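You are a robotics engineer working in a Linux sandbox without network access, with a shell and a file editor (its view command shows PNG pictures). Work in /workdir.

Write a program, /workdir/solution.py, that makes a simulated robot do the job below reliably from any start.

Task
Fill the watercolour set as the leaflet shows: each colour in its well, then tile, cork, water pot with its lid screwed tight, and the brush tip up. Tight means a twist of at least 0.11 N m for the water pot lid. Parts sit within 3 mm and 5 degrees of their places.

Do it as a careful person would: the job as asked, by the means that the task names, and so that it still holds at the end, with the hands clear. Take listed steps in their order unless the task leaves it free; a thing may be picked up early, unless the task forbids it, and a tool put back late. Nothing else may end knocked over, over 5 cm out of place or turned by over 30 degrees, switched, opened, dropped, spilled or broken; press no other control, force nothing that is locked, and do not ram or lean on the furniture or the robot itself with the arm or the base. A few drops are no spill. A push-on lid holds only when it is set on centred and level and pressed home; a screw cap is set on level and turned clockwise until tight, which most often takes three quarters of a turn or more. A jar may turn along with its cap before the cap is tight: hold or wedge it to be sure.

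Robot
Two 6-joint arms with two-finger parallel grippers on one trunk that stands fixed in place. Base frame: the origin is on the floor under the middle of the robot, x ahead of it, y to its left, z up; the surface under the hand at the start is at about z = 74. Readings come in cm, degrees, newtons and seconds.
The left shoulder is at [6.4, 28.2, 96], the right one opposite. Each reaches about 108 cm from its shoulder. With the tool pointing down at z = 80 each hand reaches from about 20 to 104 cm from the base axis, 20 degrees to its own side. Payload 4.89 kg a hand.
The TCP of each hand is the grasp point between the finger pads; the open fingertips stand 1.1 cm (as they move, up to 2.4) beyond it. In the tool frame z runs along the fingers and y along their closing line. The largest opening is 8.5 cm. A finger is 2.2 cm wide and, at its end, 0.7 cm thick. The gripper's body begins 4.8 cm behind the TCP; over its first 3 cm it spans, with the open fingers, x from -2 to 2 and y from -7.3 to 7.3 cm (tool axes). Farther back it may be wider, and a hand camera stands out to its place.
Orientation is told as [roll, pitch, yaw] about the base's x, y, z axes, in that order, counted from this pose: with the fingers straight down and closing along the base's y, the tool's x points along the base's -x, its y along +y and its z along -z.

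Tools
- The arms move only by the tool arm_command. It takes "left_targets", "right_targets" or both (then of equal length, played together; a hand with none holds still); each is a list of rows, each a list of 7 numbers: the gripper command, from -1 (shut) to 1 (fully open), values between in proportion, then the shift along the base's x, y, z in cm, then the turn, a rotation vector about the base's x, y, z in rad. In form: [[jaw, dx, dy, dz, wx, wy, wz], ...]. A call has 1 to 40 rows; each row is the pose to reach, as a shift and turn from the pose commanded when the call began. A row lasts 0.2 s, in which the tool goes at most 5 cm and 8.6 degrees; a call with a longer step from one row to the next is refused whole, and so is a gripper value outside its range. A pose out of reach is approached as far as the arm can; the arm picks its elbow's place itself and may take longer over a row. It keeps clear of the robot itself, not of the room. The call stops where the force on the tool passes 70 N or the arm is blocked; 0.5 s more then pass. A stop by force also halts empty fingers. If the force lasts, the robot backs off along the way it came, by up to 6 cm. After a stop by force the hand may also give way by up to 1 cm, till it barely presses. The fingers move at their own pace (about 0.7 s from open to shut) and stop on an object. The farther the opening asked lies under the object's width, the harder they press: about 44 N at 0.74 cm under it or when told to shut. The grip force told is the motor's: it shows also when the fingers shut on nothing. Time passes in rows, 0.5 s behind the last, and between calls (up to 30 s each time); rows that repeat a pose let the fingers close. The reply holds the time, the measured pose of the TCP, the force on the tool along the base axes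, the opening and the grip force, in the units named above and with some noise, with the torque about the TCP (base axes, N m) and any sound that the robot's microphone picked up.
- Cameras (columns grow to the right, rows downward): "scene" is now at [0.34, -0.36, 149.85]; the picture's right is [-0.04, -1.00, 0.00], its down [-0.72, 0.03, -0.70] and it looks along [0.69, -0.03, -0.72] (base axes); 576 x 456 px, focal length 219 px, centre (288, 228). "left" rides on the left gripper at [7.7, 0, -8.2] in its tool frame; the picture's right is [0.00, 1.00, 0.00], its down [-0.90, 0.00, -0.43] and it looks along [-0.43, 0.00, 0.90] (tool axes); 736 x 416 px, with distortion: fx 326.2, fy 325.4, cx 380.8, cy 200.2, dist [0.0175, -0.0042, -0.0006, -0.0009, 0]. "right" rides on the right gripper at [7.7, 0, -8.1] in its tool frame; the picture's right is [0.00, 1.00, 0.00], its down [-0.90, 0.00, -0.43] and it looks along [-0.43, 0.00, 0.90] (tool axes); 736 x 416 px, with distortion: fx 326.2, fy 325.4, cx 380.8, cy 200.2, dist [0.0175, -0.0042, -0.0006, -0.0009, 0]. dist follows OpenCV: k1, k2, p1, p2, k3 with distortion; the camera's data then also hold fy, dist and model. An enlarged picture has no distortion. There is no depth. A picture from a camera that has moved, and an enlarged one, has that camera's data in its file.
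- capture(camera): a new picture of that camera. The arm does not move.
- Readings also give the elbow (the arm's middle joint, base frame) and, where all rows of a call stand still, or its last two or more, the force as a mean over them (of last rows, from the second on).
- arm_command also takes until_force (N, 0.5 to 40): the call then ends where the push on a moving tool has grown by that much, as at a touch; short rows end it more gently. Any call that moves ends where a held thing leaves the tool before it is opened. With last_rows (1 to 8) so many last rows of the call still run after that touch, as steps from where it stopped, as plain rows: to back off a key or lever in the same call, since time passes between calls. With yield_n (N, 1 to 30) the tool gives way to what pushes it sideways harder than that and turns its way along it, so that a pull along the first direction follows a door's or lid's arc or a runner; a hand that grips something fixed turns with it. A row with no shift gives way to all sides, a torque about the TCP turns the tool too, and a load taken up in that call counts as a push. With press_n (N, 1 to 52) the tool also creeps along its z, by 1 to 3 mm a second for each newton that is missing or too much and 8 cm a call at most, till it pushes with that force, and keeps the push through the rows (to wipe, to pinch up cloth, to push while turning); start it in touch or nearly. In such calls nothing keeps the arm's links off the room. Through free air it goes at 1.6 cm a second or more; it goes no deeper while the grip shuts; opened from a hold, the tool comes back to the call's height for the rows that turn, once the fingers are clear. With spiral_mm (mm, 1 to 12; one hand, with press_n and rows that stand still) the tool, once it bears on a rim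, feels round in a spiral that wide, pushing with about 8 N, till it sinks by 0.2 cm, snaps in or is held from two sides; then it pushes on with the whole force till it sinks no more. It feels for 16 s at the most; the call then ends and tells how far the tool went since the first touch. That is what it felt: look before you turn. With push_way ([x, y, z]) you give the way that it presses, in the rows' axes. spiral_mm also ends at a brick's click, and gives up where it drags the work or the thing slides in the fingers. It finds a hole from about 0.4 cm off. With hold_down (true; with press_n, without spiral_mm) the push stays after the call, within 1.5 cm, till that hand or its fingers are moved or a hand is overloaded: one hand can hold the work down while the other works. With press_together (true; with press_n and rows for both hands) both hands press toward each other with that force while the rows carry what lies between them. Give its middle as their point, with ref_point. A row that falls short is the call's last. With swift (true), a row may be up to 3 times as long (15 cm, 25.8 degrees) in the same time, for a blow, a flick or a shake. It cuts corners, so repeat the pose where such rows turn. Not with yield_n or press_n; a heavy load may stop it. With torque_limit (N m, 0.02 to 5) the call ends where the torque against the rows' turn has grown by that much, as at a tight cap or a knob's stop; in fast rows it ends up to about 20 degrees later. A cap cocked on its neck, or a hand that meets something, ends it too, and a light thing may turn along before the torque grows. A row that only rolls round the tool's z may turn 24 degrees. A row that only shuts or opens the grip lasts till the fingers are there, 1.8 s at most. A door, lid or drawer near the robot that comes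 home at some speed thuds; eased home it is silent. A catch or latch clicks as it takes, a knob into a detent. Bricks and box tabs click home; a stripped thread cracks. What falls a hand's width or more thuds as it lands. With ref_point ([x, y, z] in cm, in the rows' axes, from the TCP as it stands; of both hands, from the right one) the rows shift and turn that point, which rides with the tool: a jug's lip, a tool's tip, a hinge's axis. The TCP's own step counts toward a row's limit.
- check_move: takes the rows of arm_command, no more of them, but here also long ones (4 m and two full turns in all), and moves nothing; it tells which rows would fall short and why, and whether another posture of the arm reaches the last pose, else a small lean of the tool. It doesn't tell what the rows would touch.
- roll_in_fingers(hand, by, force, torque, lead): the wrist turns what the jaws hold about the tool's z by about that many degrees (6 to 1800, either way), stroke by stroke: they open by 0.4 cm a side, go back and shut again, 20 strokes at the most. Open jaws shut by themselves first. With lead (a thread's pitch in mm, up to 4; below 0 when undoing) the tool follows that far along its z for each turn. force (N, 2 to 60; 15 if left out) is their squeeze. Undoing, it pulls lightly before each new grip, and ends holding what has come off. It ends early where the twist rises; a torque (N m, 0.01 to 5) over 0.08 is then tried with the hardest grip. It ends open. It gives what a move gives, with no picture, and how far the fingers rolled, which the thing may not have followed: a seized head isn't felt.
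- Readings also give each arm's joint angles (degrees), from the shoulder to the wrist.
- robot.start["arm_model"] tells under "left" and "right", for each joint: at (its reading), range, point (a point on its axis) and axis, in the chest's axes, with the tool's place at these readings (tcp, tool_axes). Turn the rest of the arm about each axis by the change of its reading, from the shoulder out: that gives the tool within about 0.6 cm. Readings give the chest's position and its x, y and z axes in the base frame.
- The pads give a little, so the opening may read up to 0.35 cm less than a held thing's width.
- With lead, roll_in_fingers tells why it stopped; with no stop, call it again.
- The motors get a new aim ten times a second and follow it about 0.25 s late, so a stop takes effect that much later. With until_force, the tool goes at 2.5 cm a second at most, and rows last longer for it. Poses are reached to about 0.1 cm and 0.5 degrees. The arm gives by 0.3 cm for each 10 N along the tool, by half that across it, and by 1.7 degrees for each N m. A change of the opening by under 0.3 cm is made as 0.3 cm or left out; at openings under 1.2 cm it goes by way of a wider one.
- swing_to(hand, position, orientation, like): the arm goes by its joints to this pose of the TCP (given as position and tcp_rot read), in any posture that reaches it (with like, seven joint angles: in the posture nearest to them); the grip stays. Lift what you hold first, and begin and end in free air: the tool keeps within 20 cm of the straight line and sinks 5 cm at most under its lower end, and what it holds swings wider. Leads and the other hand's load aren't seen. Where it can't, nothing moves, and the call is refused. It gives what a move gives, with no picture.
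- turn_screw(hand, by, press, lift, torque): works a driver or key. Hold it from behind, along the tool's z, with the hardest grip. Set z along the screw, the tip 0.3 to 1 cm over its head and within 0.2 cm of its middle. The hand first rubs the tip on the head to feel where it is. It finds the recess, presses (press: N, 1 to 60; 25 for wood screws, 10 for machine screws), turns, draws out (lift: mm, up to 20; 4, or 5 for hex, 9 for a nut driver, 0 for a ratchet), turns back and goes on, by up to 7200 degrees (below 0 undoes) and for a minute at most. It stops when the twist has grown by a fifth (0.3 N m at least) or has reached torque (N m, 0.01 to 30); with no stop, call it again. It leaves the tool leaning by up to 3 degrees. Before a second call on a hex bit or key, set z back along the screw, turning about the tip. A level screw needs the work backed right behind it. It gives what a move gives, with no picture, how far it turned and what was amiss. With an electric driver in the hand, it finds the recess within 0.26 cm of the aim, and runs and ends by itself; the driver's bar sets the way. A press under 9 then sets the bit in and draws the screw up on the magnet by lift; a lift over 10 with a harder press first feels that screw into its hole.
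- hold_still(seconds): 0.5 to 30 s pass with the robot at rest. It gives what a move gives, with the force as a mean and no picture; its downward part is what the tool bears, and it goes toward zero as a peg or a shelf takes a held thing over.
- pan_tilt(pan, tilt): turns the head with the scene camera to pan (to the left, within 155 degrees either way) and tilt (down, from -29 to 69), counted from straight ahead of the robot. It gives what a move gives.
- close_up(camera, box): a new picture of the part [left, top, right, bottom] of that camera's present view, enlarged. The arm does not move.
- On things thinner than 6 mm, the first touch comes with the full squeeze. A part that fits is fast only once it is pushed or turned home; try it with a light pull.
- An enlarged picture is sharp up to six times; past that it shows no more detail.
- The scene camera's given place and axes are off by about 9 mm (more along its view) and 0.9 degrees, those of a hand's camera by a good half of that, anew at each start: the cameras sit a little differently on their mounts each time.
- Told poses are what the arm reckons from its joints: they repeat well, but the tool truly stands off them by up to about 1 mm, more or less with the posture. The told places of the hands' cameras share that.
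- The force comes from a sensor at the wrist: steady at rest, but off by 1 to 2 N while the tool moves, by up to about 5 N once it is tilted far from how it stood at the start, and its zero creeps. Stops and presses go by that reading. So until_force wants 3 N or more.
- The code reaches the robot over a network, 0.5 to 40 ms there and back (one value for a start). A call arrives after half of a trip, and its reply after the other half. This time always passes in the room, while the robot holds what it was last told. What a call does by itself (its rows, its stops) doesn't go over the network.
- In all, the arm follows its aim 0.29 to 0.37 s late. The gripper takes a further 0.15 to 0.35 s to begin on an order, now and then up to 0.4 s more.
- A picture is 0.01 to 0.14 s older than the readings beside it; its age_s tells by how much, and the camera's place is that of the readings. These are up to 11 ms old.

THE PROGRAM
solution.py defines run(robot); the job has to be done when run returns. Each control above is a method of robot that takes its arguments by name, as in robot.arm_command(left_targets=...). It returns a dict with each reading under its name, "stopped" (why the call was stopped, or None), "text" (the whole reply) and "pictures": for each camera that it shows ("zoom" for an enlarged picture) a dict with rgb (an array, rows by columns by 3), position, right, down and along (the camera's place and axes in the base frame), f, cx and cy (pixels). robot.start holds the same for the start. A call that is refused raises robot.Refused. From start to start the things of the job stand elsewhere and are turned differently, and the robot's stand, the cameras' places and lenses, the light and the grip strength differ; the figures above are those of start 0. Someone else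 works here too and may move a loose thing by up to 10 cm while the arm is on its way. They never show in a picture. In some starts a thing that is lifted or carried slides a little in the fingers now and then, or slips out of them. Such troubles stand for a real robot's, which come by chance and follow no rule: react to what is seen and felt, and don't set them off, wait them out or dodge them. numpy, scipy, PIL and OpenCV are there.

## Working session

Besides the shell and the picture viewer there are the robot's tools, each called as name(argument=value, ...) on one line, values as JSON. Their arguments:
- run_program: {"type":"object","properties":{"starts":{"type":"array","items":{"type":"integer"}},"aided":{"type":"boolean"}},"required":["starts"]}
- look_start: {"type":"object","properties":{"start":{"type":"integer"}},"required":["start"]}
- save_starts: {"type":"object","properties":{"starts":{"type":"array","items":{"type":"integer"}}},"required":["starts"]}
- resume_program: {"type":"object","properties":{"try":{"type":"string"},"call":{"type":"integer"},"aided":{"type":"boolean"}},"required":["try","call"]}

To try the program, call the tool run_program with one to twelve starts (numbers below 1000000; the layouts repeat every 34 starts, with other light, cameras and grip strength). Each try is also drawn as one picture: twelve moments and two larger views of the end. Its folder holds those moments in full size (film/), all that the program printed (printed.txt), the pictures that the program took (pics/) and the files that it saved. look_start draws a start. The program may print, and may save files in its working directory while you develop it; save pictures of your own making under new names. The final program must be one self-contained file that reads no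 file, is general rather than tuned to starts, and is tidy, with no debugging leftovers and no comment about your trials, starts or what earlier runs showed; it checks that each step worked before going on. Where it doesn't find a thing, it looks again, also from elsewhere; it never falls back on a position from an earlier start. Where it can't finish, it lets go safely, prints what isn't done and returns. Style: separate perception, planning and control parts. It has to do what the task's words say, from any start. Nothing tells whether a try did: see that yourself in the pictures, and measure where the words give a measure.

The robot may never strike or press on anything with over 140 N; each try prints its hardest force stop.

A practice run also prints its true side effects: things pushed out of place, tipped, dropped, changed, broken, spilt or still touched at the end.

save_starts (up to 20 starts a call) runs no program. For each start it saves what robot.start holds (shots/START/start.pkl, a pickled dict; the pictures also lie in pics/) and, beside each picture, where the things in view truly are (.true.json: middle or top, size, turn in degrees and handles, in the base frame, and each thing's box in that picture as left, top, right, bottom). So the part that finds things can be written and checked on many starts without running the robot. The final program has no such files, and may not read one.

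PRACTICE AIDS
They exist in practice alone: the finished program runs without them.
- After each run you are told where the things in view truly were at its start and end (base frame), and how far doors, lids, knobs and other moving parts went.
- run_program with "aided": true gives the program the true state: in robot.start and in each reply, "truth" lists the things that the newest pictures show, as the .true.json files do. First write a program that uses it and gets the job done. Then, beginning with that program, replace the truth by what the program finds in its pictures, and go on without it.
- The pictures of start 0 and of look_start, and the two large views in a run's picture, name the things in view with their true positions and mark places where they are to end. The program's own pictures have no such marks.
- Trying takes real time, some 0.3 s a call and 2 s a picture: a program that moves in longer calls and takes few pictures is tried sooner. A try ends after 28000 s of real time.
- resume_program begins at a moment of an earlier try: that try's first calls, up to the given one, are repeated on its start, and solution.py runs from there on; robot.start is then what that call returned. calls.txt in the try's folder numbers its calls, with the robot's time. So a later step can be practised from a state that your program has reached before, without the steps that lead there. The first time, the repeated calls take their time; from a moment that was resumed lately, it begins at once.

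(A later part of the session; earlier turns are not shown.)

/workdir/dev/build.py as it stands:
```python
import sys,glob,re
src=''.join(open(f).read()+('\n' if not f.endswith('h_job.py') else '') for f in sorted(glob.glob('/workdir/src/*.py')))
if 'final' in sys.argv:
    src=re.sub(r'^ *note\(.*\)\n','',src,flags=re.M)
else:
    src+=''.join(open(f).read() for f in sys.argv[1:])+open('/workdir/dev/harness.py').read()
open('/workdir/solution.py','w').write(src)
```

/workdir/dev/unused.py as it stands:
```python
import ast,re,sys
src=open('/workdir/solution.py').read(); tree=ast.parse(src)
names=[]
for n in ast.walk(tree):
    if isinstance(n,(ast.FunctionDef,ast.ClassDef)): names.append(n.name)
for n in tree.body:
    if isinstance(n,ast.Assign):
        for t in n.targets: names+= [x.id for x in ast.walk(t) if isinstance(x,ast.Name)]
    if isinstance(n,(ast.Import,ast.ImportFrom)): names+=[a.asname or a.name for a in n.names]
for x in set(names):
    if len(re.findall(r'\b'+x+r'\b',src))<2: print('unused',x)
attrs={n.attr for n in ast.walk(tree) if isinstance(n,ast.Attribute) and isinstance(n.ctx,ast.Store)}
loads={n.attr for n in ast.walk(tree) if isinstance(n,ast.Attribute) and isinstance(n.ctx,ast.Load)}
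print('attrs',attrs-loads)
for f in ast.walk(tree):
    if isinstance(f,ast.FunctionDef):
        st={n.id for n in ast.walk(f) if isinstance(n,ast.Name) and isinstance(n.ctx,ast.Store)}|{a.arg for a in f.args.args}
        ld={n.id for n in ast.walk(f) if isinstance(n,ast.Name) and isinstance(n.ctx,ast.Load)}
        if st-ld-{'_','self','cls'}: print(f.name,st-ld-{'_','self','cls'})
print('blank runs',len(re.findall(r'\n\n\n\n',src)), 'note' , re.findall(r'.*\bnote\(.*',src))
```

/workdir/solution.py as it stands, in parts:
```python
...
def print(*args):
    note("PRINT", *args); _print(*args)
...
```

```bash
cd /workdir && grep -v "  text" runs/028_start2009/notes.txt | cut -c1-220 | tail -70; cat dev/ends.py
```

```text
38: holder [74.63 -16.96 77.06] 0.15 board [78.13 -16.96 74.86] 0.16
38: seen [[red pan(86.92,-58.59,74.71 h7 t29) 0.99 1.12] [purple pan(64.98,-52.69,75.66 h-127 t6) 0.97 0.40] [green pan(61.30,-39.69,75.18 h-93 t24) 0.94 1.44] [black pan(68.13,14.67,75.59 h176 t0) 0.88 0.49] [orange pan
38: dropped [[pan(84.02,20.66,76.17 h-61 t20) 0.62] [cork(49.99,-48.51,76.74 h-107 t92) 0.57]] explained 0 0
42: inspect pan(86.48,22.12,75.72 h-52 t0) [0.99 0.96] pan(86.62,22.16,75.70 h-52 t0)
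42: colours [[1 brown] [39 red]]
47: inspect brush(90.77,-17.86,75.76 h2 t91) [0.85 0.86] brush(89.93,-17.81,76.50 h0 t91)
47: colours [[8 beige] [8 black]]
47: transfer brush right 9.99 3.07 1.27 <89.9,-16.4,77.8 h-90 z[-0.0, 0.57, -0.82]> None [0.00 0.00 0.00]
49: last look [0.86 0.85 0.88] 0.92 [0.0 -0.2 -0.4mm -0.1 -0.0 -0.2d]
51: gripped 1.28 1.27 25.10 [-0.0 0.2 0.2mm 0.1 0.1 0.1d]
53: PRINT brush: the hand didn't arrive (stopped in row 3 (right hand): the held thing left the tool; the commanded pose is now the measured one); looking again
66: seen [[teal pan(81.23,5.89,75.60 h-14 t1) 0.90 0.87] [beige pan(77.65,-59.61,74.68 h178 t1) 0.79 1.18] [brush brush(90.74,-17.48,75.79 h2 t91) 0.84 0.00]]
66: dropped [[tile(99.56,-67.12,77.18 h-138 t30) 0.69] [pan(84.02,20.64,76.18 h-63 t20) 0.60] [tile(97.87,-71.40,77.03 h73 t33) 0.58] [pan(81.46,-33.57,76.16 h-115 t20) 0.56] [pan(63.04,-51.22,75.36 h56 t96) 0.62] [pan(9
70: inspect brush(90.74,-17.48,75.79 h2 t91) [0.84 0.79] brush(89.99,-17.39,76.32 h0 t90)
70: colours [[8 beige] [8 black]]
70: transfer brush right 10.75 3.07 1.27 <90.0,-16.0,77.6 h-90 z[-0.0, 0.56, -0.83]> None [0.00 0.00 0.00]
72: last look [0.82 0.71 0.92] 0.92 [-0.6 -0.5 2.2mm 0.7 0.0 0.1d]
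74: gripped 1.28 1.27 27.00 [0.0 0.1 0.3mm -0.1 0.2 0.1d]
77: PRINT DROP brush 10.59 -2.67 1.54 wall x 84.13
79: PRINT brush: dropped on purpose; looking again
92: seen [[grey pan(84.10,-35.19,75.57 h-127 t2) 0.85 0.73]]
92: dropped [[pan(104.34,-72.48,75.85 h-18 t34) 0.78] [pan(84.01,20.63,76.18 h-62 t20) 0.60] [pan(81.51,-33.59,76.12 h-114 t20) 0.57] [pan(63.10,-51.37,75.29 h49 t94) 0.60] [pan(95.58,-31.46,75.21 h-96 t159) 0.56]] expla
94: seen []
94: dropped [[pan(77.58,-54.19,76.25 h-35 t15) 0.73] [tile(102.91,-56.88,76.75 h165 t24) 0.62] [pan(66.58,-48.51,76.36 h87 t27) 0.59]] explained 0 0
96: seen [[brush brush(85.36,-19.93,75.17 h-1 t94) 0.86 0.00]]
96: dropped [] explained 0 0
101: inspect brush(85.36,-19.93,75.17 h-1 t94) [0.86 0.73] brush(85.28,-19.78,75.57 h0 t91)
101: colours [[8 beige] [8 black]]
101: drag brush(85.28,-19.78,75.57 h0 t91) right <85.8,-21.7,78.6 h-180 z[-0.17, -0.0, -0.98]> [20.0 0.1 0.0mm 0.0 0.0 0.0d]
104: touch True [0.6 -0.2 -1.2mm 0.1 0.1 -0.1d] [-0.10 -0.20 0.50]
105: dragged [0.6 -0.2 -2.9mm 0.1 0.1 -0.1d] [0.00 -0.30 4.60]
110: inspect brush(86.28,-19.78,75.57 h0 t91) [0.83 0.71] brush(86.26,-19.79,75.60 h0 t90)
110: colours [[8 beige] [8 black]]
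110: transfer brush right 28.55 1.97 1.27 <86.9,-19.0,78.0 h-92 z[-0.26, 0.18, -0.95]> [1.00 0.00 0.00] [0.00 0.00 0.00]
112: last look [0.83 0.69 0.82] 0.83 [0.1 0.4 -0.9mm 0.2 0.0 -0.0d]
114: gripped 1.28 1.27 23.20 [-0.3 -0.1 0.0mm 0.3 -0.2 0.2d]
115: stop <56.3,-29.2,74.6 h-45 z[-0.71, 0.71, 0.0]>
117: in hand [0.89] [1.3 0.0 -1.1mm 0.1 -0.2 0.1d]
124: inspect brush(52.26,-25.05,74.74 h-117 t90) [0.72 0.87] brush(52.20,-24.98,74.68 h37 t90)
124: colours [[8 beige] [8 black]]
124: transfer brush right 12.69 3.07 1.27 <52.8,-25.5,76.9 h135 z[0.39, -0.39, -0.83]> None [0.00 0.00 0.00]
126: last look [0.73 0.87 0.75] 0.82 [-0.2 -0.2 0.2mm -0.2 -0.2 -0.0d]
128: gripped 1.28 1.27 28.10 [-0.4 -0.2 0.2mm -0.1 0.2 0.1d]
130: PRINT DROP brush 10.63 -6.09 0.61 wall x 84.13
132: PRINT brush: dropped on purpose; looking again
145: seen []
145: dropped [[pan(100.74,-69.31,75.75 h112 t33) 0.64] [pan(84.12,20.69,76.08 h-61 t20) 0.62] [pan(81.48,-33.57,76.14 h-114 t20) 0.57]] explained 0 0
147: seen []
147: dropped [[pan(78.30,-53.69,76.28 h70 t16) 0.66] [tile(101.98,-56.35,76.28 h128 t19) 0.61] [pan(94.92,10.07,75.45 h14 t94) 0.69]] explained 0 0
149: seen [[brush brush(85.24,-22.81,75.94 h-1 t92) 0.85 0.00]]
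149: dropped [] explained 0 0
154: inspect brush(85.24,-22.81,75.94 h-1 t92) [0.88 0.79] brush(85.47,-23.00,75.61 h-1 t91)
154: colours [[8 beige] [8 black]]
154: drag brush(85.47,-23.00,75.61 h-1 t91) right <85.8,-21.1,78.7 h179 z[-0.17, 0.0, -0.98]> [24.0 -0.6 0.0mm 0.0 0.0 0.0d]
157: touch True [0.6 -0.3 -1.2mm -0.1 -0.1 0.2d] [0.10 0.30 0.60]
158: dragged [-11.3 -0.0 -2.5mm -0.0 -0.2 0.1d] [-0.50 0.60 4.00]
159: dragged [0.7 -0.6 -3.3mm -0.0 -0.1 0.1d] [-0.30 0.10 3.40]
164: inspect brush(86.67,-23.03,75.61 h-1 t91) [0.86 0.76] brush(86.78,-23.04,75.58 h-2 t91)
164: colours [[8 beige] [8 black]]
164: transfer brush right 14.88 2.37 1.27 <86.8,-22.3,77.8 h-92 z[0.02, 0.57, -0.82]> None [0.00 0.00 0.00]
166: last look [0.85 0.79 0.89] 0.89 [0.3 0.1 -0.2mm -0.0 0.0 -0.1d]
168: gripped 1.28 1.27 24.10 [0.2 0.0 0.2mm 0.0 0.1 0.3d]
171: in hand [0.82] [-0.6 0.1 0.2mm -0.1 0.1 -0.1d]
171: holder [0.90] [0.0 0.1 0.2mm 0.2 -0.1 -0.0d]
172: down [-0.90 0.40 1.10] [0.6 -0.3 -0.0mm 0.1 0.1 0.1d]
175: holder [0.85] [-0.1 -0.0 0.1mm 0.2 -0.1 -0.0d]
175: seated brush 0.85 0.88 [-0.0 0.4 -0.0mm 0.0 -0.1 -0.0d] [-0.9 1.3 -0.7mm 0.5 0.3 0.0d]
186: seen []
186: dropped [[pan(84.01,20.64,76.18 h-62 t20) 0.60] [pan(63.07,-51.34,75.29 h50 t95) 0.64]] explained 1 1
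186: PRINT The set is filled.
"stitches the last overview of each try of a run, cropped to the holder; also the last hand picture"
import sys,glob,json,cv2,numpy as np
sys.path.insert(0,'/workdir/dev')
from lib2 import *
ims=[];hands=[]
for d in sorted(glob.glob(f'/workdir/runs/{sys.argv[1]}_*')):
    fs=sorted(glob.glob(d+'/pics/*.png'),key=lambda f:int(f.split('/')[-1].split('_')[0]))
    i=max(k for k,f in enumerate(fs) if f.endswith('_scene.png'))
    def load(f):
        j=json.load(open(f[:-4]+'.json')); j['rgb']=cv2.imread(f)[...,::-1].copy(); return j
    s=load(fs[i]); parts=[load(f) for f in fs[i+1:]]
    k=parts[0]['f']/s['f']
    whole=dict(s,f=s['f']*k,cx=s['cx']*k,cy=s['cy']*k,rgb=np.zeros((int(456*k),int(576*k),3),np.uint8))
    for p in parts: paste(p,whole)
    v=View(whole,'scene',np.eye(4))
    fit=holder_as_told(v,np.array([70,-15,HOLDER_TOP]),(15,12),[-2,0,2,178,180,182]) if 0 else None
    im=whole['rgb'].astype(int); sat=((im.max(2)-im.min(2))>70)&((im[...,2]>im[...,0]+20)|(im[...,1]>im[...,0]+20))
    c=v.project(np.array([70,-15,78.])); m=np.zeros_like(sat); m[int(c[1])-150:int(c[1])+170,int(c[0])-300:int(c[0])+300]=1
    ys,xs=np.nonzero(sat&m); c=((np.percentile(xs,3)+np.percentile(xs,97))/2,np.median(ys)-15)
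    crop=cv2.getRectSubPix(whole['rgb'],(500,340),(float(c[0]),float(c[1])))
    cv2.putText(crop,d.split('start')[-1],(40,20),0,.7,(0,255,0),2); ims.append(crop)
    h=load(fs[i-1])['rgb']; cv2.putText(h,d.split('start')[-1],(40,25),0,.9,(0,255,0),2); hands.append(h)
mont(hands,3,600,340); import shutil; shutil.copy('/workdir/pics/m.png','/workdir/pics/hands.png')
mont(ims,3,600,408)
```

```bash
cd /workdir && python3 dev/build.py final && python3 dev/unused.py; awk 'length>120' solution.py | wc -l; grep -nE "open\(|pickle|imread|imwrite|np\.load|np\.save|note\(|truth|import (os|sys|time|json)" solution.py; python3 -c "import solution; print('ok')"; python3 -m pyflakes solution.py 2>/dev/null; wc -l solution.py; md5sum solution.py; rm -rf src_bak_029; cp -r src src_bak_029; cp solution.py dev/solution_029.txt
```

```text
attrs set()
blank runs 0 note []
0
ok
2411 solution.py
92270fbfa41e5d3c1eb8da53266bca69  solution.py
```

run_program(starts=[3000,3001,3002,3003,3004,3005,3006,3007,3008,3009,3010,3011])

```text
start 3000: the program ran to its end; ended at 679 s after 364 calls; force stops 0; side effects: none; picture: runs/029_start3000/film.png
truly, at the start (base frame, cm): pan holder middle [74.6, -17.0, 76.0], turned -90.0 degrees; yellow paint pan middle [60.6, -54.1, 75.3], turned -3.0 degrees; orange paint pan middle [94.7, 11.2, 75.4], turned -145.0 degrees; red paint pan middle [75.6, -59.7, 74.8], turned -50.0 degrees; pink paint pan middle [56.3, -6.5, 74.8], turned -123.0 degrees; purple paint pan middle [55.1, -37.1, 74.8], turned -26.0 degrees; blue paint pan middle [64.9, 17.0, 75.7], turned 62.0 degrees; teal paint pan middle [91.0, 0.9, 75.7], turned 20.0 degrees; green paint pan middle [64.1, -37.7, 75.7], turned 59.0 degrees; brown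 paint pan middle [79.5, 9.7, 75.7], turned -101.0 degrees; beige paint pan middle [83.6, -51.3, 75.7], turned 6.0 degrees; grey paint pan middle [75.6, -37.0, 75.7], turned -91.0 degrees; black paint pan middle [67.6, 10.5, 75.7], turned -95.0 degrees; mixing tile middle [80.3, 17.9, 75.7], turned 96.0 degrees; cork dabbing block middle [90.2, -6.2, 76.0], turned 62.0 degrees; square water pot middle [76.6, -50.4, 76.9], turned -162.0 degrees
truly, at the end (base frame, cm): pan holder middle [74.6, -17.0, 76.0], turned -90.0 degrees; yellow paint pan middle [81.0, -6.0, 77.2], turned -90.0 degrees; orange paint pan middle [81.1, -10.4, 77.2], turned -90.0 degrees; red paint pan middle [81.1, -14.8, 77.2], turned -90.0 degrees; pink paint pan middle [81.0, -19.2, 77.2], turned -90.0 degrees; purple paint pan middle [81.1, -23.6, 77.2], turned -90.0 degrees; blue paint pan middle [81.1, -28.0, 77.2], turned 90.0 degrees; teal paint pan middle [75.4, -6.0, 77.2], turned 90.0 degrees; green paint pan middle [75.4, -10.4, 77.2], turned 90.0 degrees; brown paint pan middle [75.4, -14.8, 77.2], turned -89.0 degrees; beige paint pan middle [75.5, -19.2, 77.2], turned 90.0 degrees; grey paint pan middle [75.5, -23.6, 77.2], turned -90.0 degrees; black paint pan middle [75.5, -28.0, 77.2], turned -90.0 degrees; mixing tile middle [69.0, -8.8, 77.2], turned 90.0 degrees; cork dabbing block middle [69.1, -17.2, 77.5], turned 90.0 degrees; square water pot middle [69.0, -23.6, 78.4], turned 179.0 degrees
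The set is filled.

start 3001: the program ran to its end; ended at 724 s after 378 calls; force stops 0; side effects: none; picture: runs/029_start3001/film.png
truly, at the start (base frame, cm): pan holder middle [69.6, -12.0, 76.0], turned -90.0 degrees; yellow paint pan middle [57.7, -49.5, 75.7], turned -169.0 degrees; orange paint pan middle [69.8, 21.3, 75.7], turned -50.0 degrees; red paint pan middle [74.2, -42.5, 75.7], turned -163.0 degrees; pink paint pan middle [55.8, -4.7, 75.3], turned 42.0 degrees; purple paint pan middle [51.5, -26.7, 74.8], turned 21.0 degrees; blue paint pan middle [55.5, 21.5, 75.3], turned 177.0 degrees; teal paint pan middle [70.5, 5.8, 75.7], turned 176.0 degrees; green paint pan middle [62.0, -30.4, 75.7], turned 150.0 degrees; brown paint pan middle [89.8, 22.2, 75.3], turned 93.0 degrees; beige paint pan middle [76.4, -49.0, 75.7], turned -99.0 degrees; grey paint pan middle [83.8, -27.3, 75.7], turned -90.0 degrees; black paint pan middle [51.8, 17.2, 74.8], turned 48.0 degrees; mixing tile middle [82.3, 13.0, 75.7], turned -122.0 degrees; cork dabbing block middle [85.5, -0.4, 76.0], turned -119.0 degrees; square water pot middle [83.3, -50.4, 76.9], turned -141.0 degrees
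truly, at the end (base frame, cm): pan holder middle [69.6, -11.9, 76.0], turned -90.0 degrees; yellow paint pan middle [76.0, -0.9, 77.2], turned -90.0 degrees; orange paint pan middle [76.0, -5.3, 77.2], turned -90.0 degrees; red paint pan middle [76.0, -9.7, 77.2], turned -90.0 degrees; pink paint pan middle [76.0, -14.1, 77.2], turned 90.0 degrees; purple paint pan middle [76.0, -18.5, 77.2], turned 90.0 degrees; blue paint pan middle [76.0, -22.9, 77.2], turned -90.0 degrees; teal paint pan middle [70.4, -0.9, 77.2], turned 90.0 degrees; green paint pan middle [70.4, -5.3, 77.2], turned 90.0 degrees; brown paint pan middle [70.4, -9.6, 77.2], turned 90.0 degrees; beige paint pan middle [70.4, -14.1, 77.2], turned -90.0 degrees; grey paint pan middle [70.4, -18.5, 77.2], turned -90.0 degrees; black paint pan middle [70.4, -22.9, 77.2], turned 90.0 degrees; mixing tile middle [64.0, -3.7, 77.2], turned 90.0 degrees; cork dabbing block middle [64.0, -12.1, 77.5], turned -90.0 degrees; square water pot middle [64.0, -18.5, 78.4], turned -91.0 degrees
pink: the hand didn't arrive (stopped in row 6 (right hand): the held thing left the tool; the commanded pose is now the measured one); looking again
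The set is filled.

start 3002: the program ran to its end; ended at 851 s after 451 calls; force stops 0; side effects: none; picture: runs/029_start3002/film.png
truly, at the start (base frame, cm): pan holder middle [79.6, -17.0, 76.0], turned -90.0 degrees; yellow paint pan middle [68.8, -46.7, 75.7], turned 140.0 degrees; orange paint pan middle [84.5, 24.6, 75.3], turned 34.0 degrees; red paint pan middle [81.6, -53.1, 75.7], turned 95.0 degrees; pink paint pan middle [57.6, -12.3, 74.8], turned -111.0 degrees; purple paint pan middle [69.7, -40.1, 75.7], turned -44.0 degrees; blue paint pan middle [66.3, 21.9, 75.3], turned -76.0 degrees; teal paint pan middle [84.1, 1.9, 75.7], turned 135.0 degrees; green paint pan middle [52.0, -33.9, 74.8], turned -29.0 degrees; brown paint pan middle [100.0, 7.5, 75.2], turned 3.0 degrees; beige paint pan middle [99.3, -44.8, 75.5], turned -90.0 degrees; grey paint pan middle [80.6, -37.0, 75.7], turned -91.0 degrees; black paint pan middle [69.9, 9.5, 75.7], turned -36.0 degrees; mixing tile middle [90.9, 18.6, 75.7], turned 84.0 degrees; cork dabbing block middle [90.3, 4.7, 76.0], turned 173.0 degrees; square water pot middle [98.5, -51.2, 76.9], turned -93.0 degrees
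truly, at the end (base frame, cm): pan holder middle [79.6, -17.0, 76.0], turned -90.0 degrees; yellow paint pan middle [86.0, -6.0, 77.2], turned 90.0 degrees; orange paint pan middle [86.1, -10.4, 77.2], turned -90.0 degrees; red paint pan middle [86.0, -14.8, 77.2], turned 90.0 degrees; pink paint pan middle [86.0, -19.1, 77.2], turned -90.0 degrees; purple paint pan middle [86.0, -23.6, 77.2], turned -90.0 degrees; blue paint pan middle [86.0, -28.0, 77.2], turned -90.0 degrees; teal paint pan middle [80.4, -5.9, 77.2], turned 90.0 degrees; green paint pan middle [80.4, -10.4, 77.2], turned -90.0 degrees; brown paint pan middle [80.4, -14.8, 77.2], turned -90.0 degrees; beige paint pan middle [80.4, -19.2, 77.2], turned -90.0 degrees; grey paint pan middle [80.4, -23.6, 77.2], turned -90.0 degrees; black paint pan middle [80.4, -28.0, 77.2], turned -90.0 degrees; mixing tile middle [74.1, -8.8, 77.2], turned 90.0 degrees; cork dabbing block middle [74.1, -17.2, 77.5], turned 90.0 degrees; square water pot middle [74.0, -23.6, 78.4], turned -91.0 degrees
pink: the hand didn't arrive (stopped in row 9 (right hand): the held thing left the tool; the commanded pose is now the measured one); looking again
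brown: no grip on the part is free; looking again
The set is filled.

start 3003: the program ran to its end; ended at 652 s after 371 calls; force stops 0; side effects: none; picture: runs/029_start3003/film.png
truly, at the start (base frame, cm): pan holder middle [59.6, -12.0, 76.0], turned -90.0 degrees; yellow paint pan middle [46.2, -45.4, 75.3], turned -59.0 degrees; orange paint pan middle [80.2, 16.8, 75.3], turned 42.0 degrees; red paint pan middle [54.9, -54.7, 74.8], turned -6.0 degrees; pink paint pan middle [41.7, 0.5, 74.8], turned -109.0 degrees; purple paint pan middle [53.2, -36.3, 75.7], turned 80.0 degrees; blue paint pan middle [54.7, 26.2, 75.7], turned 43.0 degrees; teal paint pan middle [60.6, 8.0, 75.7], turned -94.0 degrees; green paint pan middle [40.1, -24.5, 74.8], turned -165.0 degrees; brown paint pan middle [68.2, 15.4, 75.7], turned 137.0 degrees; beige paint pan middle [77.8, -49.9, 75.7], turned 98.0 degrees; grey paint pan middle [60.6, -32.0, 75.7], turned -91.0 degrees; black paint pan middle [46.3, 23.0, 75.2], turned 3.0 degrees; mixing tile middle [71.3, 29.4, 75.5], turned 96.0 degrees; cork dabbing block middle [68.4, 7.2, 76.0], turned -158.0 degrees; square water pot middle [75.3, -42.9, 76.9], turned 110.0 degrees
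truly, at the end (base frame, cm): pan holder middle [59.7, -12.0, 76.0], turned -90.0 degrees; yellow paint pan middle [66.1, -0.9, 77.2], turned -90.0 degrees; orange paint pan middle [66.1, -5.4, 77.2], turned 91.0 degrees; red paint pan middle [66.1, -9.8, 77.2], turned 91.0 degrees; pink paint pan middle [66.1, -14.2, 77.2], turned -90.0 degrees; purple paint pan middle [66.1, -18.5, 77.2], turned 90.0 degrees; blue paint pan middle [66.1, -22.9, 77.2], turned -90.0 degrees; teal paint pan middle [60.5, -1.0, 77.2], turned -90.0 degrees; green paint pan middle [60.5, -5.3, 77.2], turned -89.0 degrees; brown paint pan middle [60.5, -9.7, 77.2], turned 90.0 degrees; beige paint pan middle [60.5, -14.1, 77.2], turned 90.0 degrees; grey paint pan middle [60.5, -18.6, 77.2], turned -90.0 degrees; black paint pan middle [60.5, -23.0, 77.2], turned -90.0 degrees; mixing tile middle [54.0, -3.8, 77.2], turned 90.0 degrees; cork dabbing block middle [54.0, -12.2, 77.5], turned -90.0 degrees; square water pot middle [54.1, -18.6, 78.4], turned 89.0 degrees
purple: the part isn't where it was measured; looking again
The set is filled.

start 3004: the program ran to its end; ended at 736 s after 372 calls; force stops 0; side effects: none; picture: runs/029_start3004/film.png
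truly, at the start (base frame, cm): pan holder middle [79.6, -22.0, 76.0], turned -90.0 degrees; yellow paint pan middle [66.2, -59.3, 75.3], turned -104.0 degrees; orange paint pan middle [88.8, 18.4, 75.6], turned -32.0 degrees; red paint pan middle [94.8, -62.3, 75.6], turned -162.0 degrees; pink paint pan middle [60.5, -16.9, 74.8], turned -81.0 degrees; purple paint pan middle [73.6, -55.8, 75.7], turned -83.0 degrees; blue paint pan middle [75.0, 20.1, 75.3], turned -96.0 degrees; teal paint pan middle [95.5, -13.3, 75.7], turned -104.0 degrees; green paint pan middle [66.6, -49.2, 75.4], turned 75.0 degrees; brown paint pan middle [86.8, 8.3, 75.7], turned -86.0 degrees; beige paint pan middle [86.0, -59.3, 75.7], turned 45.0 degrees; grey paint pan middle [83.4, -40.0, 75.7], turned -97.0 degrees; black paint pan middle [70.3, 4.1, 75.7], turned 153.0 degrees; mixing tile middle [96.3, 9.0, 75.7], turned -174.0 degrees; cork dabbing block middle [89.5, 1.4, 76.0], turned 84.0 degrees; square water pot middle [90.0, -51.6, 76.9], turned 169.0 degrees
truly, at the end (base frame, cm): pan holder middle [79.6, -22.0, 76.0], turned -90.0 degrees; yellow paint pan middle [86.1, -11.0, 77.2], turned -90.0 degrees; orange paint pan middle [86.1, -15.4, 77.2], turned -90.0 degrees; red paint pan middle [86.0, -19.8, 77.2], turned -90.0 degrees; pink paint pan middle [86.1, -24.2, 77.2], turned -90.0 degrees; purple paint pan middle [86.0, -28.6, 77.2], turned -90.0 degrees; blue paint pan middle [86.0, -33.0, 77.2], turned 91.0 degrees; teal paint pan middle [80.4, -11.0, 77.2], turned -90.0 degrees; green paint pan middle [80.4, -15.4, 77.2], turned 90.0 degrees; brown paint pan middle [80.5, -19.8, 77.2], turned -90.0 degrees; beige paint pan middle [80.4, -24.2, 77.2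], turned 90.0 degrees; grey paint pan middle [80.4, -28.6, 77.2], turned -90.0 degrees; black paint pan middle [80.5, -33.0, 77.2], turned 90.0 degrees; mixing tile middle [74.0, -13.8, 77.2], turned 90.0 degrees; cork dabbing block middle [74.0, -22.2, 77.5], turned 90.0 degrees; square water pot middle [74.1, -28.6, 78.4], turned 179.0 degrees
The set is filled.

start 3005: the program ran to its end; ended at 696 s after 362 calls; force stops 0; side effects: none; picture: runs/029_start3005/film.png
truly, at the start (base frame, cm): pan holder middle [79.6, -22.0, 76.0], turned -90.0 degrees; yellow paint pan middle [60.8, -45.6, 74.8], turned 64.0 degrees; orange paint pan middle [80.5, 20.8, 74.8], turned 14.0 degrees; red paint pan middle [88.8, -65.0, 74.8], turned -7.0 degrees; pink paint pan middle [69.9, -1.3, 75.7], turned 40.0 degrees; purple paint pan middle [75.1, -53.6, 75.7], turned -3.0 degrees; blue paint pan middle [72.5, 5.9, 75.7], turned 67.0 degrees; teal paint pan middle [87.8, 1.3, 75.7], turned 179.0 degrees; green paint pan middle [68.8, -49.2, 75.7], turned -144.0 degrees; brown paint pan middle [79.6, -0.3, 75.7], turned 157.0 degrees; beige paint pan middle [88.1, -54.6, 75.7], turned -153.0 degrees; grey paint pan middle [93.9, -32.4, 75.7], turned 176.0 degrees; black paint pan middle [66.7, 10.8, 75.3], turned 0.0 degrees; mixing tile middle [91.0, 12.4, 75.7], turned -39.0 degrees; cork dabbing block middle [94.0, -4.4, 76.0], turned -80.0 degrees; square water pot middle [100.5, -55.5, 76.6], turned 95.0 degrees
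truly, at the end (base frame, cm): pan holder middle [79.7, -21.9, 76.0], turned -90.0 degrees; yellow paint pan middle [86.1, -10.9, 77.2], turned 90.0 degrees; orange paint pan middle [86.1, -15.3, 77.2], turned 90.0 degrees; red paint pan middle [86.0, -19.8, 77.2], turned 90.0 degrees; pink paint pan middle [86.0, -24.1, 77.2], turned 90.0 degrees; purple paint pan middle [86.1, -28.5, 77.2], turned 90.0 degrees; blue paint pan middle [86.1, -32.9, 77.2], turned 90.0 degrees; teal paint pan middle [80.5, -10.9, 77.2], turned -90.0 degrees; green paint pan middle [80.5, -15.3, 77.2], turned -90.0 degrees; brown paint pan middle [80.4, -19.8, 77.2], turned 90.0 degrees; beige paint pan middle [80.4, -24.1, 77.2], turned -90.0 degrees; grey paint pan middle [80.5, -28.5, 77.2], turned 91.0 degrees; black paint pan middle [80.5, -32.9, 77.2], turned -90.0 degrees; mixing tile middle [74.1, -13.8, 77.2], turned -90.0 degrees; cork dabbing block middle [74.0, -22.2, 77.5], turned -90.0 degrees; square water pot middle [74.1, -28.5, 78.4], turned 89.0 degrees
The set is filled.

start 3006: the program ran to its end; ended at 639 s after 361 calls; force stops 0; side effects: none; picture: runs/029_start3006/film.png
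truly, at the start (base frame, cm): pan holder middle [69.6, -17.0, 76.0], turned -90.0 degrees; yellow paint pan middle [50.5, -44.4, 74.8], turned 63.0 degrees; orange paint pan middle [80.1, 24.0, 75.4], turned -45.0 degrees; red paint pan middle [69.3, -42.0, 75.7], turned 31.0 degrees; pink paint pan middle [53.2, -17.3, 74.8], turned -101.0 degrees; purple paint pan middle [45.9, -28.6, 74.8], turned -68.0 degrees; blue paint pan middle [57.8, 22.4, 75.7], turned 125.0 degrees; teal paint pan middle [73.6, 5.2, 75.7], turned 160.0 degrees; green paint pan middle [57.9, -43.7, 75.7], turned 0.0 degrees; brown paint pan middle [70.0, 18.4, 75.7], turned 101.0 degrees; beige paint pan middle [66.3, -59.8, 74.8], turned 11.0 degrees; grey paint pan middle [74.6, -35.4, 75.7], turned -160.0 degrees; black paint pan middle [65.8, 9.9, 75.7], turned 159.0 degrees; mixing tile middle [90.1, 10.7, 75.4], turned 104.0 degrees; cork dabbing block middle [81.6, 5.7, 76.0], turned -35.0 degrees; square water pot middle [73.8, -58.5, 76.7], turned 47.0 degrees
truly, at the end (base frame, cm): pan holder middle [69.6, -17.0, 76.0], turned -90.0 degrees; yellow paint pan middle [76.0, -6.0, 77.2], turned 90.0 degrees; orange paint pan middle [76.0, -10.3, 77.2], turned -90.0 degrees; red paint pan middle [76.0, -14.7, 77.2], turned 90.0 degrees; pink paint pan middle [76.0, -19.1, 77.2], turned -90.0 degrees; purple paint pan middle [76.0, -23.6, 77.2], turned -90.0 degrees; blue paint pan middle [76.0, -27.9, 77.2], turned 90.0 degrees; teal paint pan middle [70.4, -5.9, 77.2], turned 90.0 degrees; green paint pan middle [70.4, -10.3, 77.2], turned 90.0 degrees; brown paint pan middle [70.4, -14.7, 77.2], turned 90.0 degrees; beige paint pan middle [70.4, -19.1, 77.2], turned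 90.0 degrees; grey paint pan middle [70.4, -23.5, 77.2], turned -90.0 degrees; black paint pan middle [70.4, -28.0, 77.2], turned 90.0 degrees; mixing tile middle [64.1, -8.7, 77.2], turned 90.0 degrees; cork dabbing block middle [64.0, -17.2, 77.5], turned -90.0 degrees; square water pot middle [64.0, -23.5, 78.4], turned 89.0 degrees
cork: the hand didn't arrive (stopped in row 6 (left hand): the held thing left the tool; the commanded pose is now the measured one); looking again
The set is filled.

start 3007: the program ran to its end; ended at 599 s after 330 calls; force stops 0; side effects: none; picture: runs/029_start3007/film.png
truly, at the start (base frame, cm): pan holder middle [59.6, -12.0, 76.0], turned -90.0 degrees; yellow paint pan middle [47.9, -38.0, 75.7], turned 114.0 degrees; orange paint pan middle [61.2, 27.4, 75.7], turned -4.0 degrees; red paint pan middle [59.6, -45.7, 75.7], turned -102.0 degrees; pink paint pan middle [41.2, 10.0, 74.8], turned 79.0 degrees; purple paint pan middle [53.8, -40.0, 75.7], turned 157.0 degrees; blue paint pan middle [47.1, 24.3, 75.5], turned 56.0 degrees; teal paint pan middle [73.7, -0.6, 75.7], turned -85.0 degrees; green paint pan middle [53.0, -49.5, 75.7], turned -47.0 degrees; brown paint pan middle [60.1, 19.6, 75.7], turned 60.0 degrees; beige paint pan middle [63.0, -33.9, 75.7], turned -64.0 degrees; grey paint pan middle [74.1, -27.3, 75.7], turned -23.0 degrees; black paint pan middle [49.0, 17.6, 75.7], turned 145.0 degrees; mixing tile middle [73.8, 21.3, 75.7], turned -24.0 degrees; cork dabbing block middle [60.8, 9.9, 76.0], turned 117.0 degrees; square water pot middle [70.7, -51.3, 76.9], turned 84.0 degrees
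truly, at the end (base frame, cm): pan holder middle [59.7, -12.0, 76.0], turned -90.0 degrees; yellow paint pan middle [66.1, -1.0, 77.2], turned 90.0 degrees; orange paint pan middle [66.0, -5.4, 77.2], turned -90.0 degrees; red paint pan middle [66.1, -9.8, 77.2], turned -90.0 degrees; pink paint pan middle [66.1, -14.2, 77.2], turned 90.0 degrees; purple paint pan middle [66.1, -18.6, 77.2], turned 90.0 degrees; blue paint pan middle [66.1, -22.9, 77.2], turned 90.0 degrees; teal paint pan middle [60.5, -1.0, 77.2], turned -90.0 degrees; green paint pan middle [60.5, -5.4, 77.2], turned -90.0 degrees; brown paint pan middle [60.4, -9.8, 77.2], turned 90.0 degrees; beige paint pan middle [60.5, -14.2, 77.2], turned -90.0 degrees; grey paint pan middle [60.5, -18.6, 77.2], turned -90.0 degrees; black paint pan middle [60.5, -23.0, 77.2], turned 90.0 degrees; mixing tile middle [54.1, -3.9, 77.2], turned -90.0 degrees; cork dabbing block middle [54.1, -12.2, 77.5], turned 90.0 degrees; square water pot middle [54.1, -18.6, 78.4], turned 89.0 degrees
The set is filled.

start 3008: the program ran to its end; ended at 634 s after 355 calls; force stops 0; side effects: none; picture: runs/029_start3008/film.png
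truly, at the start (base frame, cm): pan holder middle [59.6, -12.0, 76.0], turned -90.0 degrees; yellow paint pan middle [50.4, -37.1, 75.7], turned -66.0 degrees; orange paint pan middle [77.0, 26.5, 75.7], turned -95.0 degrees; red paint pan middle [75.4, -44.0, 75.7], turned -154.0 degrees; pink paint pan middle [43.4, -2.8, 74.8], turned -32.0 degrees; purple paint pan middle [51.4, -45.3, 75.7], turned 53.0 degrees; blue paint pan middle [47.9, 13.1, 75.7], turned 135.0 degrees; teal paint pan middle [75.3, 8.3, 75.7], turned -166.0 degrees; green paint pan middle [43.8, -26.6, 74.8], turned 169.0 degrees; brown paint pan middle [66.0, 21.6, 75.7], turned 1.0 degrees; beige paint pan middle [62.0, -42.6, 75.7], turned -3.0 degrees; grey paint pan middle [73.7, -27.0, 75.7], turned 24.0 degrees; black paint pan middle [46.5, 21.8, 75.3], turned -86.0 degrees; mixing tile middle [76.7, 18.8, 75.7], turned -41.0 degrees; cork dabbing block middle [73.8, 0.5, 76.0], turned 109.0 degrees; square water pot middle [78.2, -37.6, 76.9], turned -6.0 degrees
truly, at the end (base frame, cm): pan holder middle [59.7, -12.0, 76.0], turned -90.0 degrees; yellow paint pan middle [66.1, -0.9, 77.2], turned -91.0 degrees; orange paint pan middle [66.1, -5.4, 77.2], turned -90.0 degrees; red paint pan middle [66.0, -9.7, 77.2], turned -90.0 degrees; pink paint pan middle [66.1, -14.1, 77.2], turned -90.0 degrees; purple paint pan middle [66.0, -18.5, 77.2], turned 90.0 degrees; blue paint pan middle [66.1, -22.9, 77.2], turned 90.0 degrees; teal paint pan middle [60.5, -1.0, 77.2], turned 90.0 degrees; green paint pan middle [60.5, -5.3, 77.2], turned 90.0 degrees; brown paint pan middle [60.5, -9.7, 77.2], turned -90.0 degrees; beige paint pan middle [60.5, -14.1, 77.2], turned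 90.0 degrees; grey paint pan middle [60.5, -18.5, 77.2], turned 90.0 degrees; black paint pan middle [60.4, -22.9, 77.2], turned -90.0 degrees; mixing tile middle [54.1, -3.8, 77.2], turned -90.0 degrees; cork dabbing block middle [54.1, -12.1, 77.5], turned 90.0 degrees; square water pot middle [54.1, -18.6, 78.4], turned -1.0 degrees
blue: the part isn't where it was measured; looking again
The set is filled.

start 3009: the program ran to its end; ended at 674 s after 389 calls; force stops 0; side effects: none; picture: runs/029_start3009/film.png
truly, at the start (base frame, cm): pan holder middle [59.6, -12.0, 76.0], turned -90.0 degrees; yellow paint pan middle [53.5, -32.8, 75.7], turned 46.0 degrees; orange paint pan middle [66.2, 22.1, 75.7], turned 5.0 degrees; red paint pan middle [80.0, -37.0, 75.3], turned 123.0 degrees; pink paint pan middle [51.9, 10.1, 75.7], turned -6.0 degrees; purple paint pan middle [42.5, -37.9, 74.8], turned 88.0 degrees; blue paint pan middle [58.7, 12.4, 75.7], turned -104.0 degrees; teal paint pan middle [75.0, -0.3, 75.7], turned 151.0 degrees; green paint pan middle [37.4, -24.6, 74.8], turned -66.0 degrees; brown paint pan middle [78.4, 16.0, 75.7], turned -60.0 degrees; beige paint pan middle [59.0, -54.5, 74.8], turned -107.0 degrees; grey paint pan middle [73.0, -22.7, 75.7], turned 136.0 degrees; black paint pan middle [49.0, 23.2, 75.7], turned 89.0 degrees; mixing tile middle [70.8, 29.4, 75.4], turned -174.0 degrees; cork dabbing block middle [69.1, 7.7, 76.0], turned 44.0 degrees; square water pot middle [69.2, -51.1, 76.9], turned 115.0 degrees
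truly, at the end (base frame, cm): pan holder middle [59.7, -12.0, 76.0], turned -90.0 degrees; yellow paint pan middle [66.1, -1.0, 77.2], turned 89.0 degrees; orange paint pan middle [66.1, -5.4, 77.2], turned -90.0 degrees; red paint pan middle [66.1, -9.8, 77.2], turned 90.0 degrees; pink paint pan middle [66.1, -14.2, 77.2], turned -90.0 degrees; purple paint pan middle [66.1, -18.6, 77.2], turned 90.0 degrees; blue paint pan middle [66.1, -23.0, 77.2], turned -90.0 degrees; teal paint pan middle [60.5, -1.0, 77.2], turned 90.0 degrees; green paint pan middle [60.5, -5.4, 77.2], turned -90.0 degrees; brown paint pan middle [60.5, -9.8, 77.2], turned -90.0 degrees; beige paint pan middle [60.4, -14.2, 77.2], turned 90.0 degrees; grey paint pan middle [60.5, -18.6, 77.2], turned 91.0 degrees; black paint pan middle [60.5, -23.0, 77.2], turned 90.0 degrees; mixing tile middle [54.0, -3.8, 77.2], turned 90.0 degrees; cork dabbing block middle [54.1, -12.3, 77.5], turned 90.0 degrees; square water pot middle [54.1, -18.6, 78.4], turned 179.0 degrees
beige: a finger touched something on the way down; looking again
beige: a finger touched something on the way down; looking again
The set is filled.

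start 3010: the program ran to its end; ended at 659 s after 374 calls; force stops 0; side effects: none; picture: runs/029_start3010/film.png
truly, at the start (base frame, cm): pan holder middle [69.6, -17.0, 76.0], turned -90.0 degrees; yellow paint pan middle [46.8, -50.6, 74.8], turned 44.0 degrees; orange paint pan middle [72.9, 17.4, 75.7], turned -144.0 degrees; red paint pan middle [77.6, -59.5, 74.8], turned 64.0 degrees; pink paint pan middle [52.2, 5.2, 74.8], turned 40.0 degrees; purple paint pan middle [49.8, -36.3, 74.8], turned -140.0 degrees; blue paint pan middle [56.5, 17.7, 75.4], turned -69.0 degrees; teal paint pan middle [85.1, -8.2, 75.7], turned -159.0 degrees; green paint pan middle [50.1, -29.8, 74.8], turned 76.0 degrees; brown paint pan middle [70.6, 10.5, 75.7], turned -82.0 degrees; beige paint pan middle [84.7, -44.6, 75.7], turned -95.0 degrees; grey paint pan middle [85.2, -32.4, 75.7], turned -37.0 degrees; black paint pan middle [64.6, 13.2, 75.7], turned 170.0 degrees; mixing tile middle [89.9, 14.2, 75.4], turned -95.0 degrees; cork dabbing block middle [85.2, -1.5, 76.0], turned -108.0 degrees; pocket brush middle [84.9, -17.7, 76.4], turned 0.0 degrees
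truly, at the end (base frame, cm): pan holder middle [69.6, -16.9, 76.0], turned -90.0 degrees; yellow paint pan middle [76.1, -5.9, 77.2], turned 90.0 degrees; orange paint pan middle [76.1, -10.4, 77.2], turned -90.0 degrees; red paint pan middle [76.0, -14.8, 77.2], turned 90.0 degrees; pink paint pan middle [76.1, -19.1, 77.2], turned 91.0 degrees; purple paint pan middle [76.0, -23.6, 77.2], turned -90.0 degrees; blue paint pan middle [76.1, -28.0, 77.2], turned -90.0 degrees; teal paint pan middle [70.5, -6.0, 77.2], turned -90.0 degrees; green paint pan middle [70.4, -10.4, 77.2], turned 89.0 degrees; brown paint pan middle [70.5, -14.8, 77.2], turned -90.0 degrees; beige paint pan middle [70.5, -19.2, 77.2], turned -90.0 degrees; grey paint pan middle [70.4, -23.6, 77.2], turned -90.0 degrees; black paint pan middle [70.5, -27.9, 77.2], turned 90.0 degrees; mixing tile middle [64.1, -8.8, 77.2], turned 90.0 degrees; cork dabbing block middle [64.0, -17.1, 77.5], turned -90.0 degrees; square water pot middle [64.0, -23.5, 78.4], turned -91.0 degrees
teal: the part isn't where it was measured; looking again
The set is filled.

start 3011: the program ran to its end; ended at 776 s after 385 calls; force stops 0; side effects: none; picture: runs/029_start3011/film.png
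truly, at the start (base frame, cm): pan holder middle [74.6, -12.0, 76.0], turned -90.0 degrees; yellow paint pan middle [48.3, -34.6, 74.8], turned 0.0 degrees; orange paint pan middle [80.2, 27.8, 75.7], turned 125.0 degrees; red paint pan middle [83.4, -35.0, 75.7], turned 168.0 degrees; pink paint pan middle [59.5, 6.2, 74.8], turned -160.0 degrees; purple paint pan middle [69.7, -36.3, 75.7], turned 112.0 degrees; blue paint pan middle [46.9, 15.3, 74.8], turned 69.0 degrees; teal paint pan middle [80.3, 6.5, 75.7], turned -141.0 degrees; green paint pan middle [60.7, -34.1, 75.3], turned 67.0 degrees; brown paint pan middle [69.4, 30.3, 74.8], turned -77.0 degrees; beige paint pan middle [79.8, -44.9, 75.7], turned 42.0 degrees; grey paint pan middle [75.6, -32.0, 75.7], turned -91.0 degrees; black paint pan middle [62.0, 13.4, 75.5], turned 45.0 degrees; mixing tile middle [95.1, 20.4, 75.5], turned 143.0 degrees; cork dabbing block middle [89.2, -24.1, 76.0], turned -99.0 degrees; square water pot middle [89.5, -49.2, 76.9], turned 164.0 degrees
truly, at the end (base frame, cm): pan holder middle [74.7, -11.9, 76.0], turned -90.0 degrees; yellow paint pan middle [81.1, -0.9, 77.2], turned 90.0 degrees; orange paint pan middle [81.1, -5.3, 77.2], turned 90.0 degrees; red paint pan middle [81.1, -9.8, 77.2], turned 90.0 degrees; pink paint pan middle [81.0, -14.1, 77.2], turned -90.0 degrees; purple paint pan middle [81.1, -18.5, 77.2], turned 90.0 degrees; blue paint pan middle [81.1, -22.9, 77.2], turned 90.0 degrees; teal paint pan middle [75.5, -1.0, 77.2], turned -90.0 degrees; green paint pan middle [75.5, -5.4, 77.2], turned 90.0 degrees; brown paint pan middle [75.5, -9.7, 77.2], turned -90.0 degrees; beige paint pan middle [75.5, -14.1, 77.2], turned 90.0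 degrees; grey paint pan middle [75.5, -18.5, 77.2], turned -90.0 degrees; black paint pan middle [75.5, -22.9, 77.2], turned 90.0 degrees; mixing tile middle [69.1, -3.7, 77.2], turned 90.0 degrees; cork dabbing block middle [69.1, -12.1, 77.5], turned -90.0 degrees; square water pot middle [69.1, -18.5, 78.4], turned 179.0 degrees
pink: the part doesn't go into its place; looking again
pink: there is no room to set the part down
brush: the part doesn't sit in its place; looking again
The set is filled.
```

```bash
cd /workdir && python3 dev/ends.py 029 && cp pics/m.png pics/ends_029.png && python3 dev/lidh.py 029; cat dev/lidh.py; ls runs/029_start3011
```

```text
029 3000:+0.3mm(0.94) 3001:+0.8mm(0.96) 3002:+0.5mm(0.99) 3003:+0.4mm(0.99) 3004:+0.5mm(0.95) 3005:+0.3mm(0.95) 3006:+0.3mm(0.98) 3007:+0.3mm(0.98) 3008:+0.4mm(0.96) 3009:+0.4mm(0.95) 3010:+0.2mm(0.96) 3011:+0.5mm(0.98)
"lid height over the pot's shoulder, from the last overview, relative to the filled holder in the same picture"
import sys,glob,json,cv2,numpy as np
sys.path.insert(0,'/workdir/dev')
from lib2 import *
for run in sys.argv[1:]:
  out=[]
  for d in sorted(glob.glob(f'/workdir/runs/{run}_*')):
    fs=sorted(glob.glob(d+'/pics/*.png'),key=lambda f:int(f.split('/')[-1].split('_')[0]))
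    i=max(k for k,f in enumerate(fs) if f.endswith('_scene.png'))
    def load(f):
        j=json.load(open(f[:-4]+'.json')); j['rgb']=cv2.imread(f)[...,::-1].copy(); return j
    s=load(fs[i]); parts=[load(f) for f in fs[i+1:]]; k=parts[0]['f']/s['f']
    whole=dict(s,f=s['f']*k,cx=s['cx']*k,cy=s['cy']*k,rgb=np.zeros((int(456*k),int(576*k),3),np.uint8))
    for p in parts: paste(p,whole)
    v=View(whole,'scene',np.eye(4))
    w=Workplace(np.eye(4),np.eye(4)); slab=HOLDER.bearing([(SHAPES[n],w.seat(n)) for n in STEPS if n not in('lid','brush')])
    h=max((fit_pose(slab,find_slab(v,slab,np.array([70,-15,HOLDER_TOP+dz]),(16,14),[-3,0,3,177,180,183]).pose,[v],.15,leeway(2,3)) for dz in(0,2,-2)),key=lambda f:f.support)
    seat=h.pose@w.seat('lid')
    pot=fit_pose(POT,h.pose@w.seat('pot'),[v],.15,leeway(.1,.1,spin=1,rise=.005),[b.moved(seat).grown(.15) for b in LID.boxes]).pose
    seat=pose_of(carry(pot,Z*POT.size[2]),seat[:3,:3])
    f=fit_pose(LID,seat,[v],.3,leeway(.005,.1,rise=1.0))
    out.append(f"{d.split('start')[-1]}:{10*(f.pose-seat)[2,3]:+.1f}mm({f.support:.2f})")
  print(run,*out)
calls.txt
film
film.png
pics
printed.txt
solution.py
```

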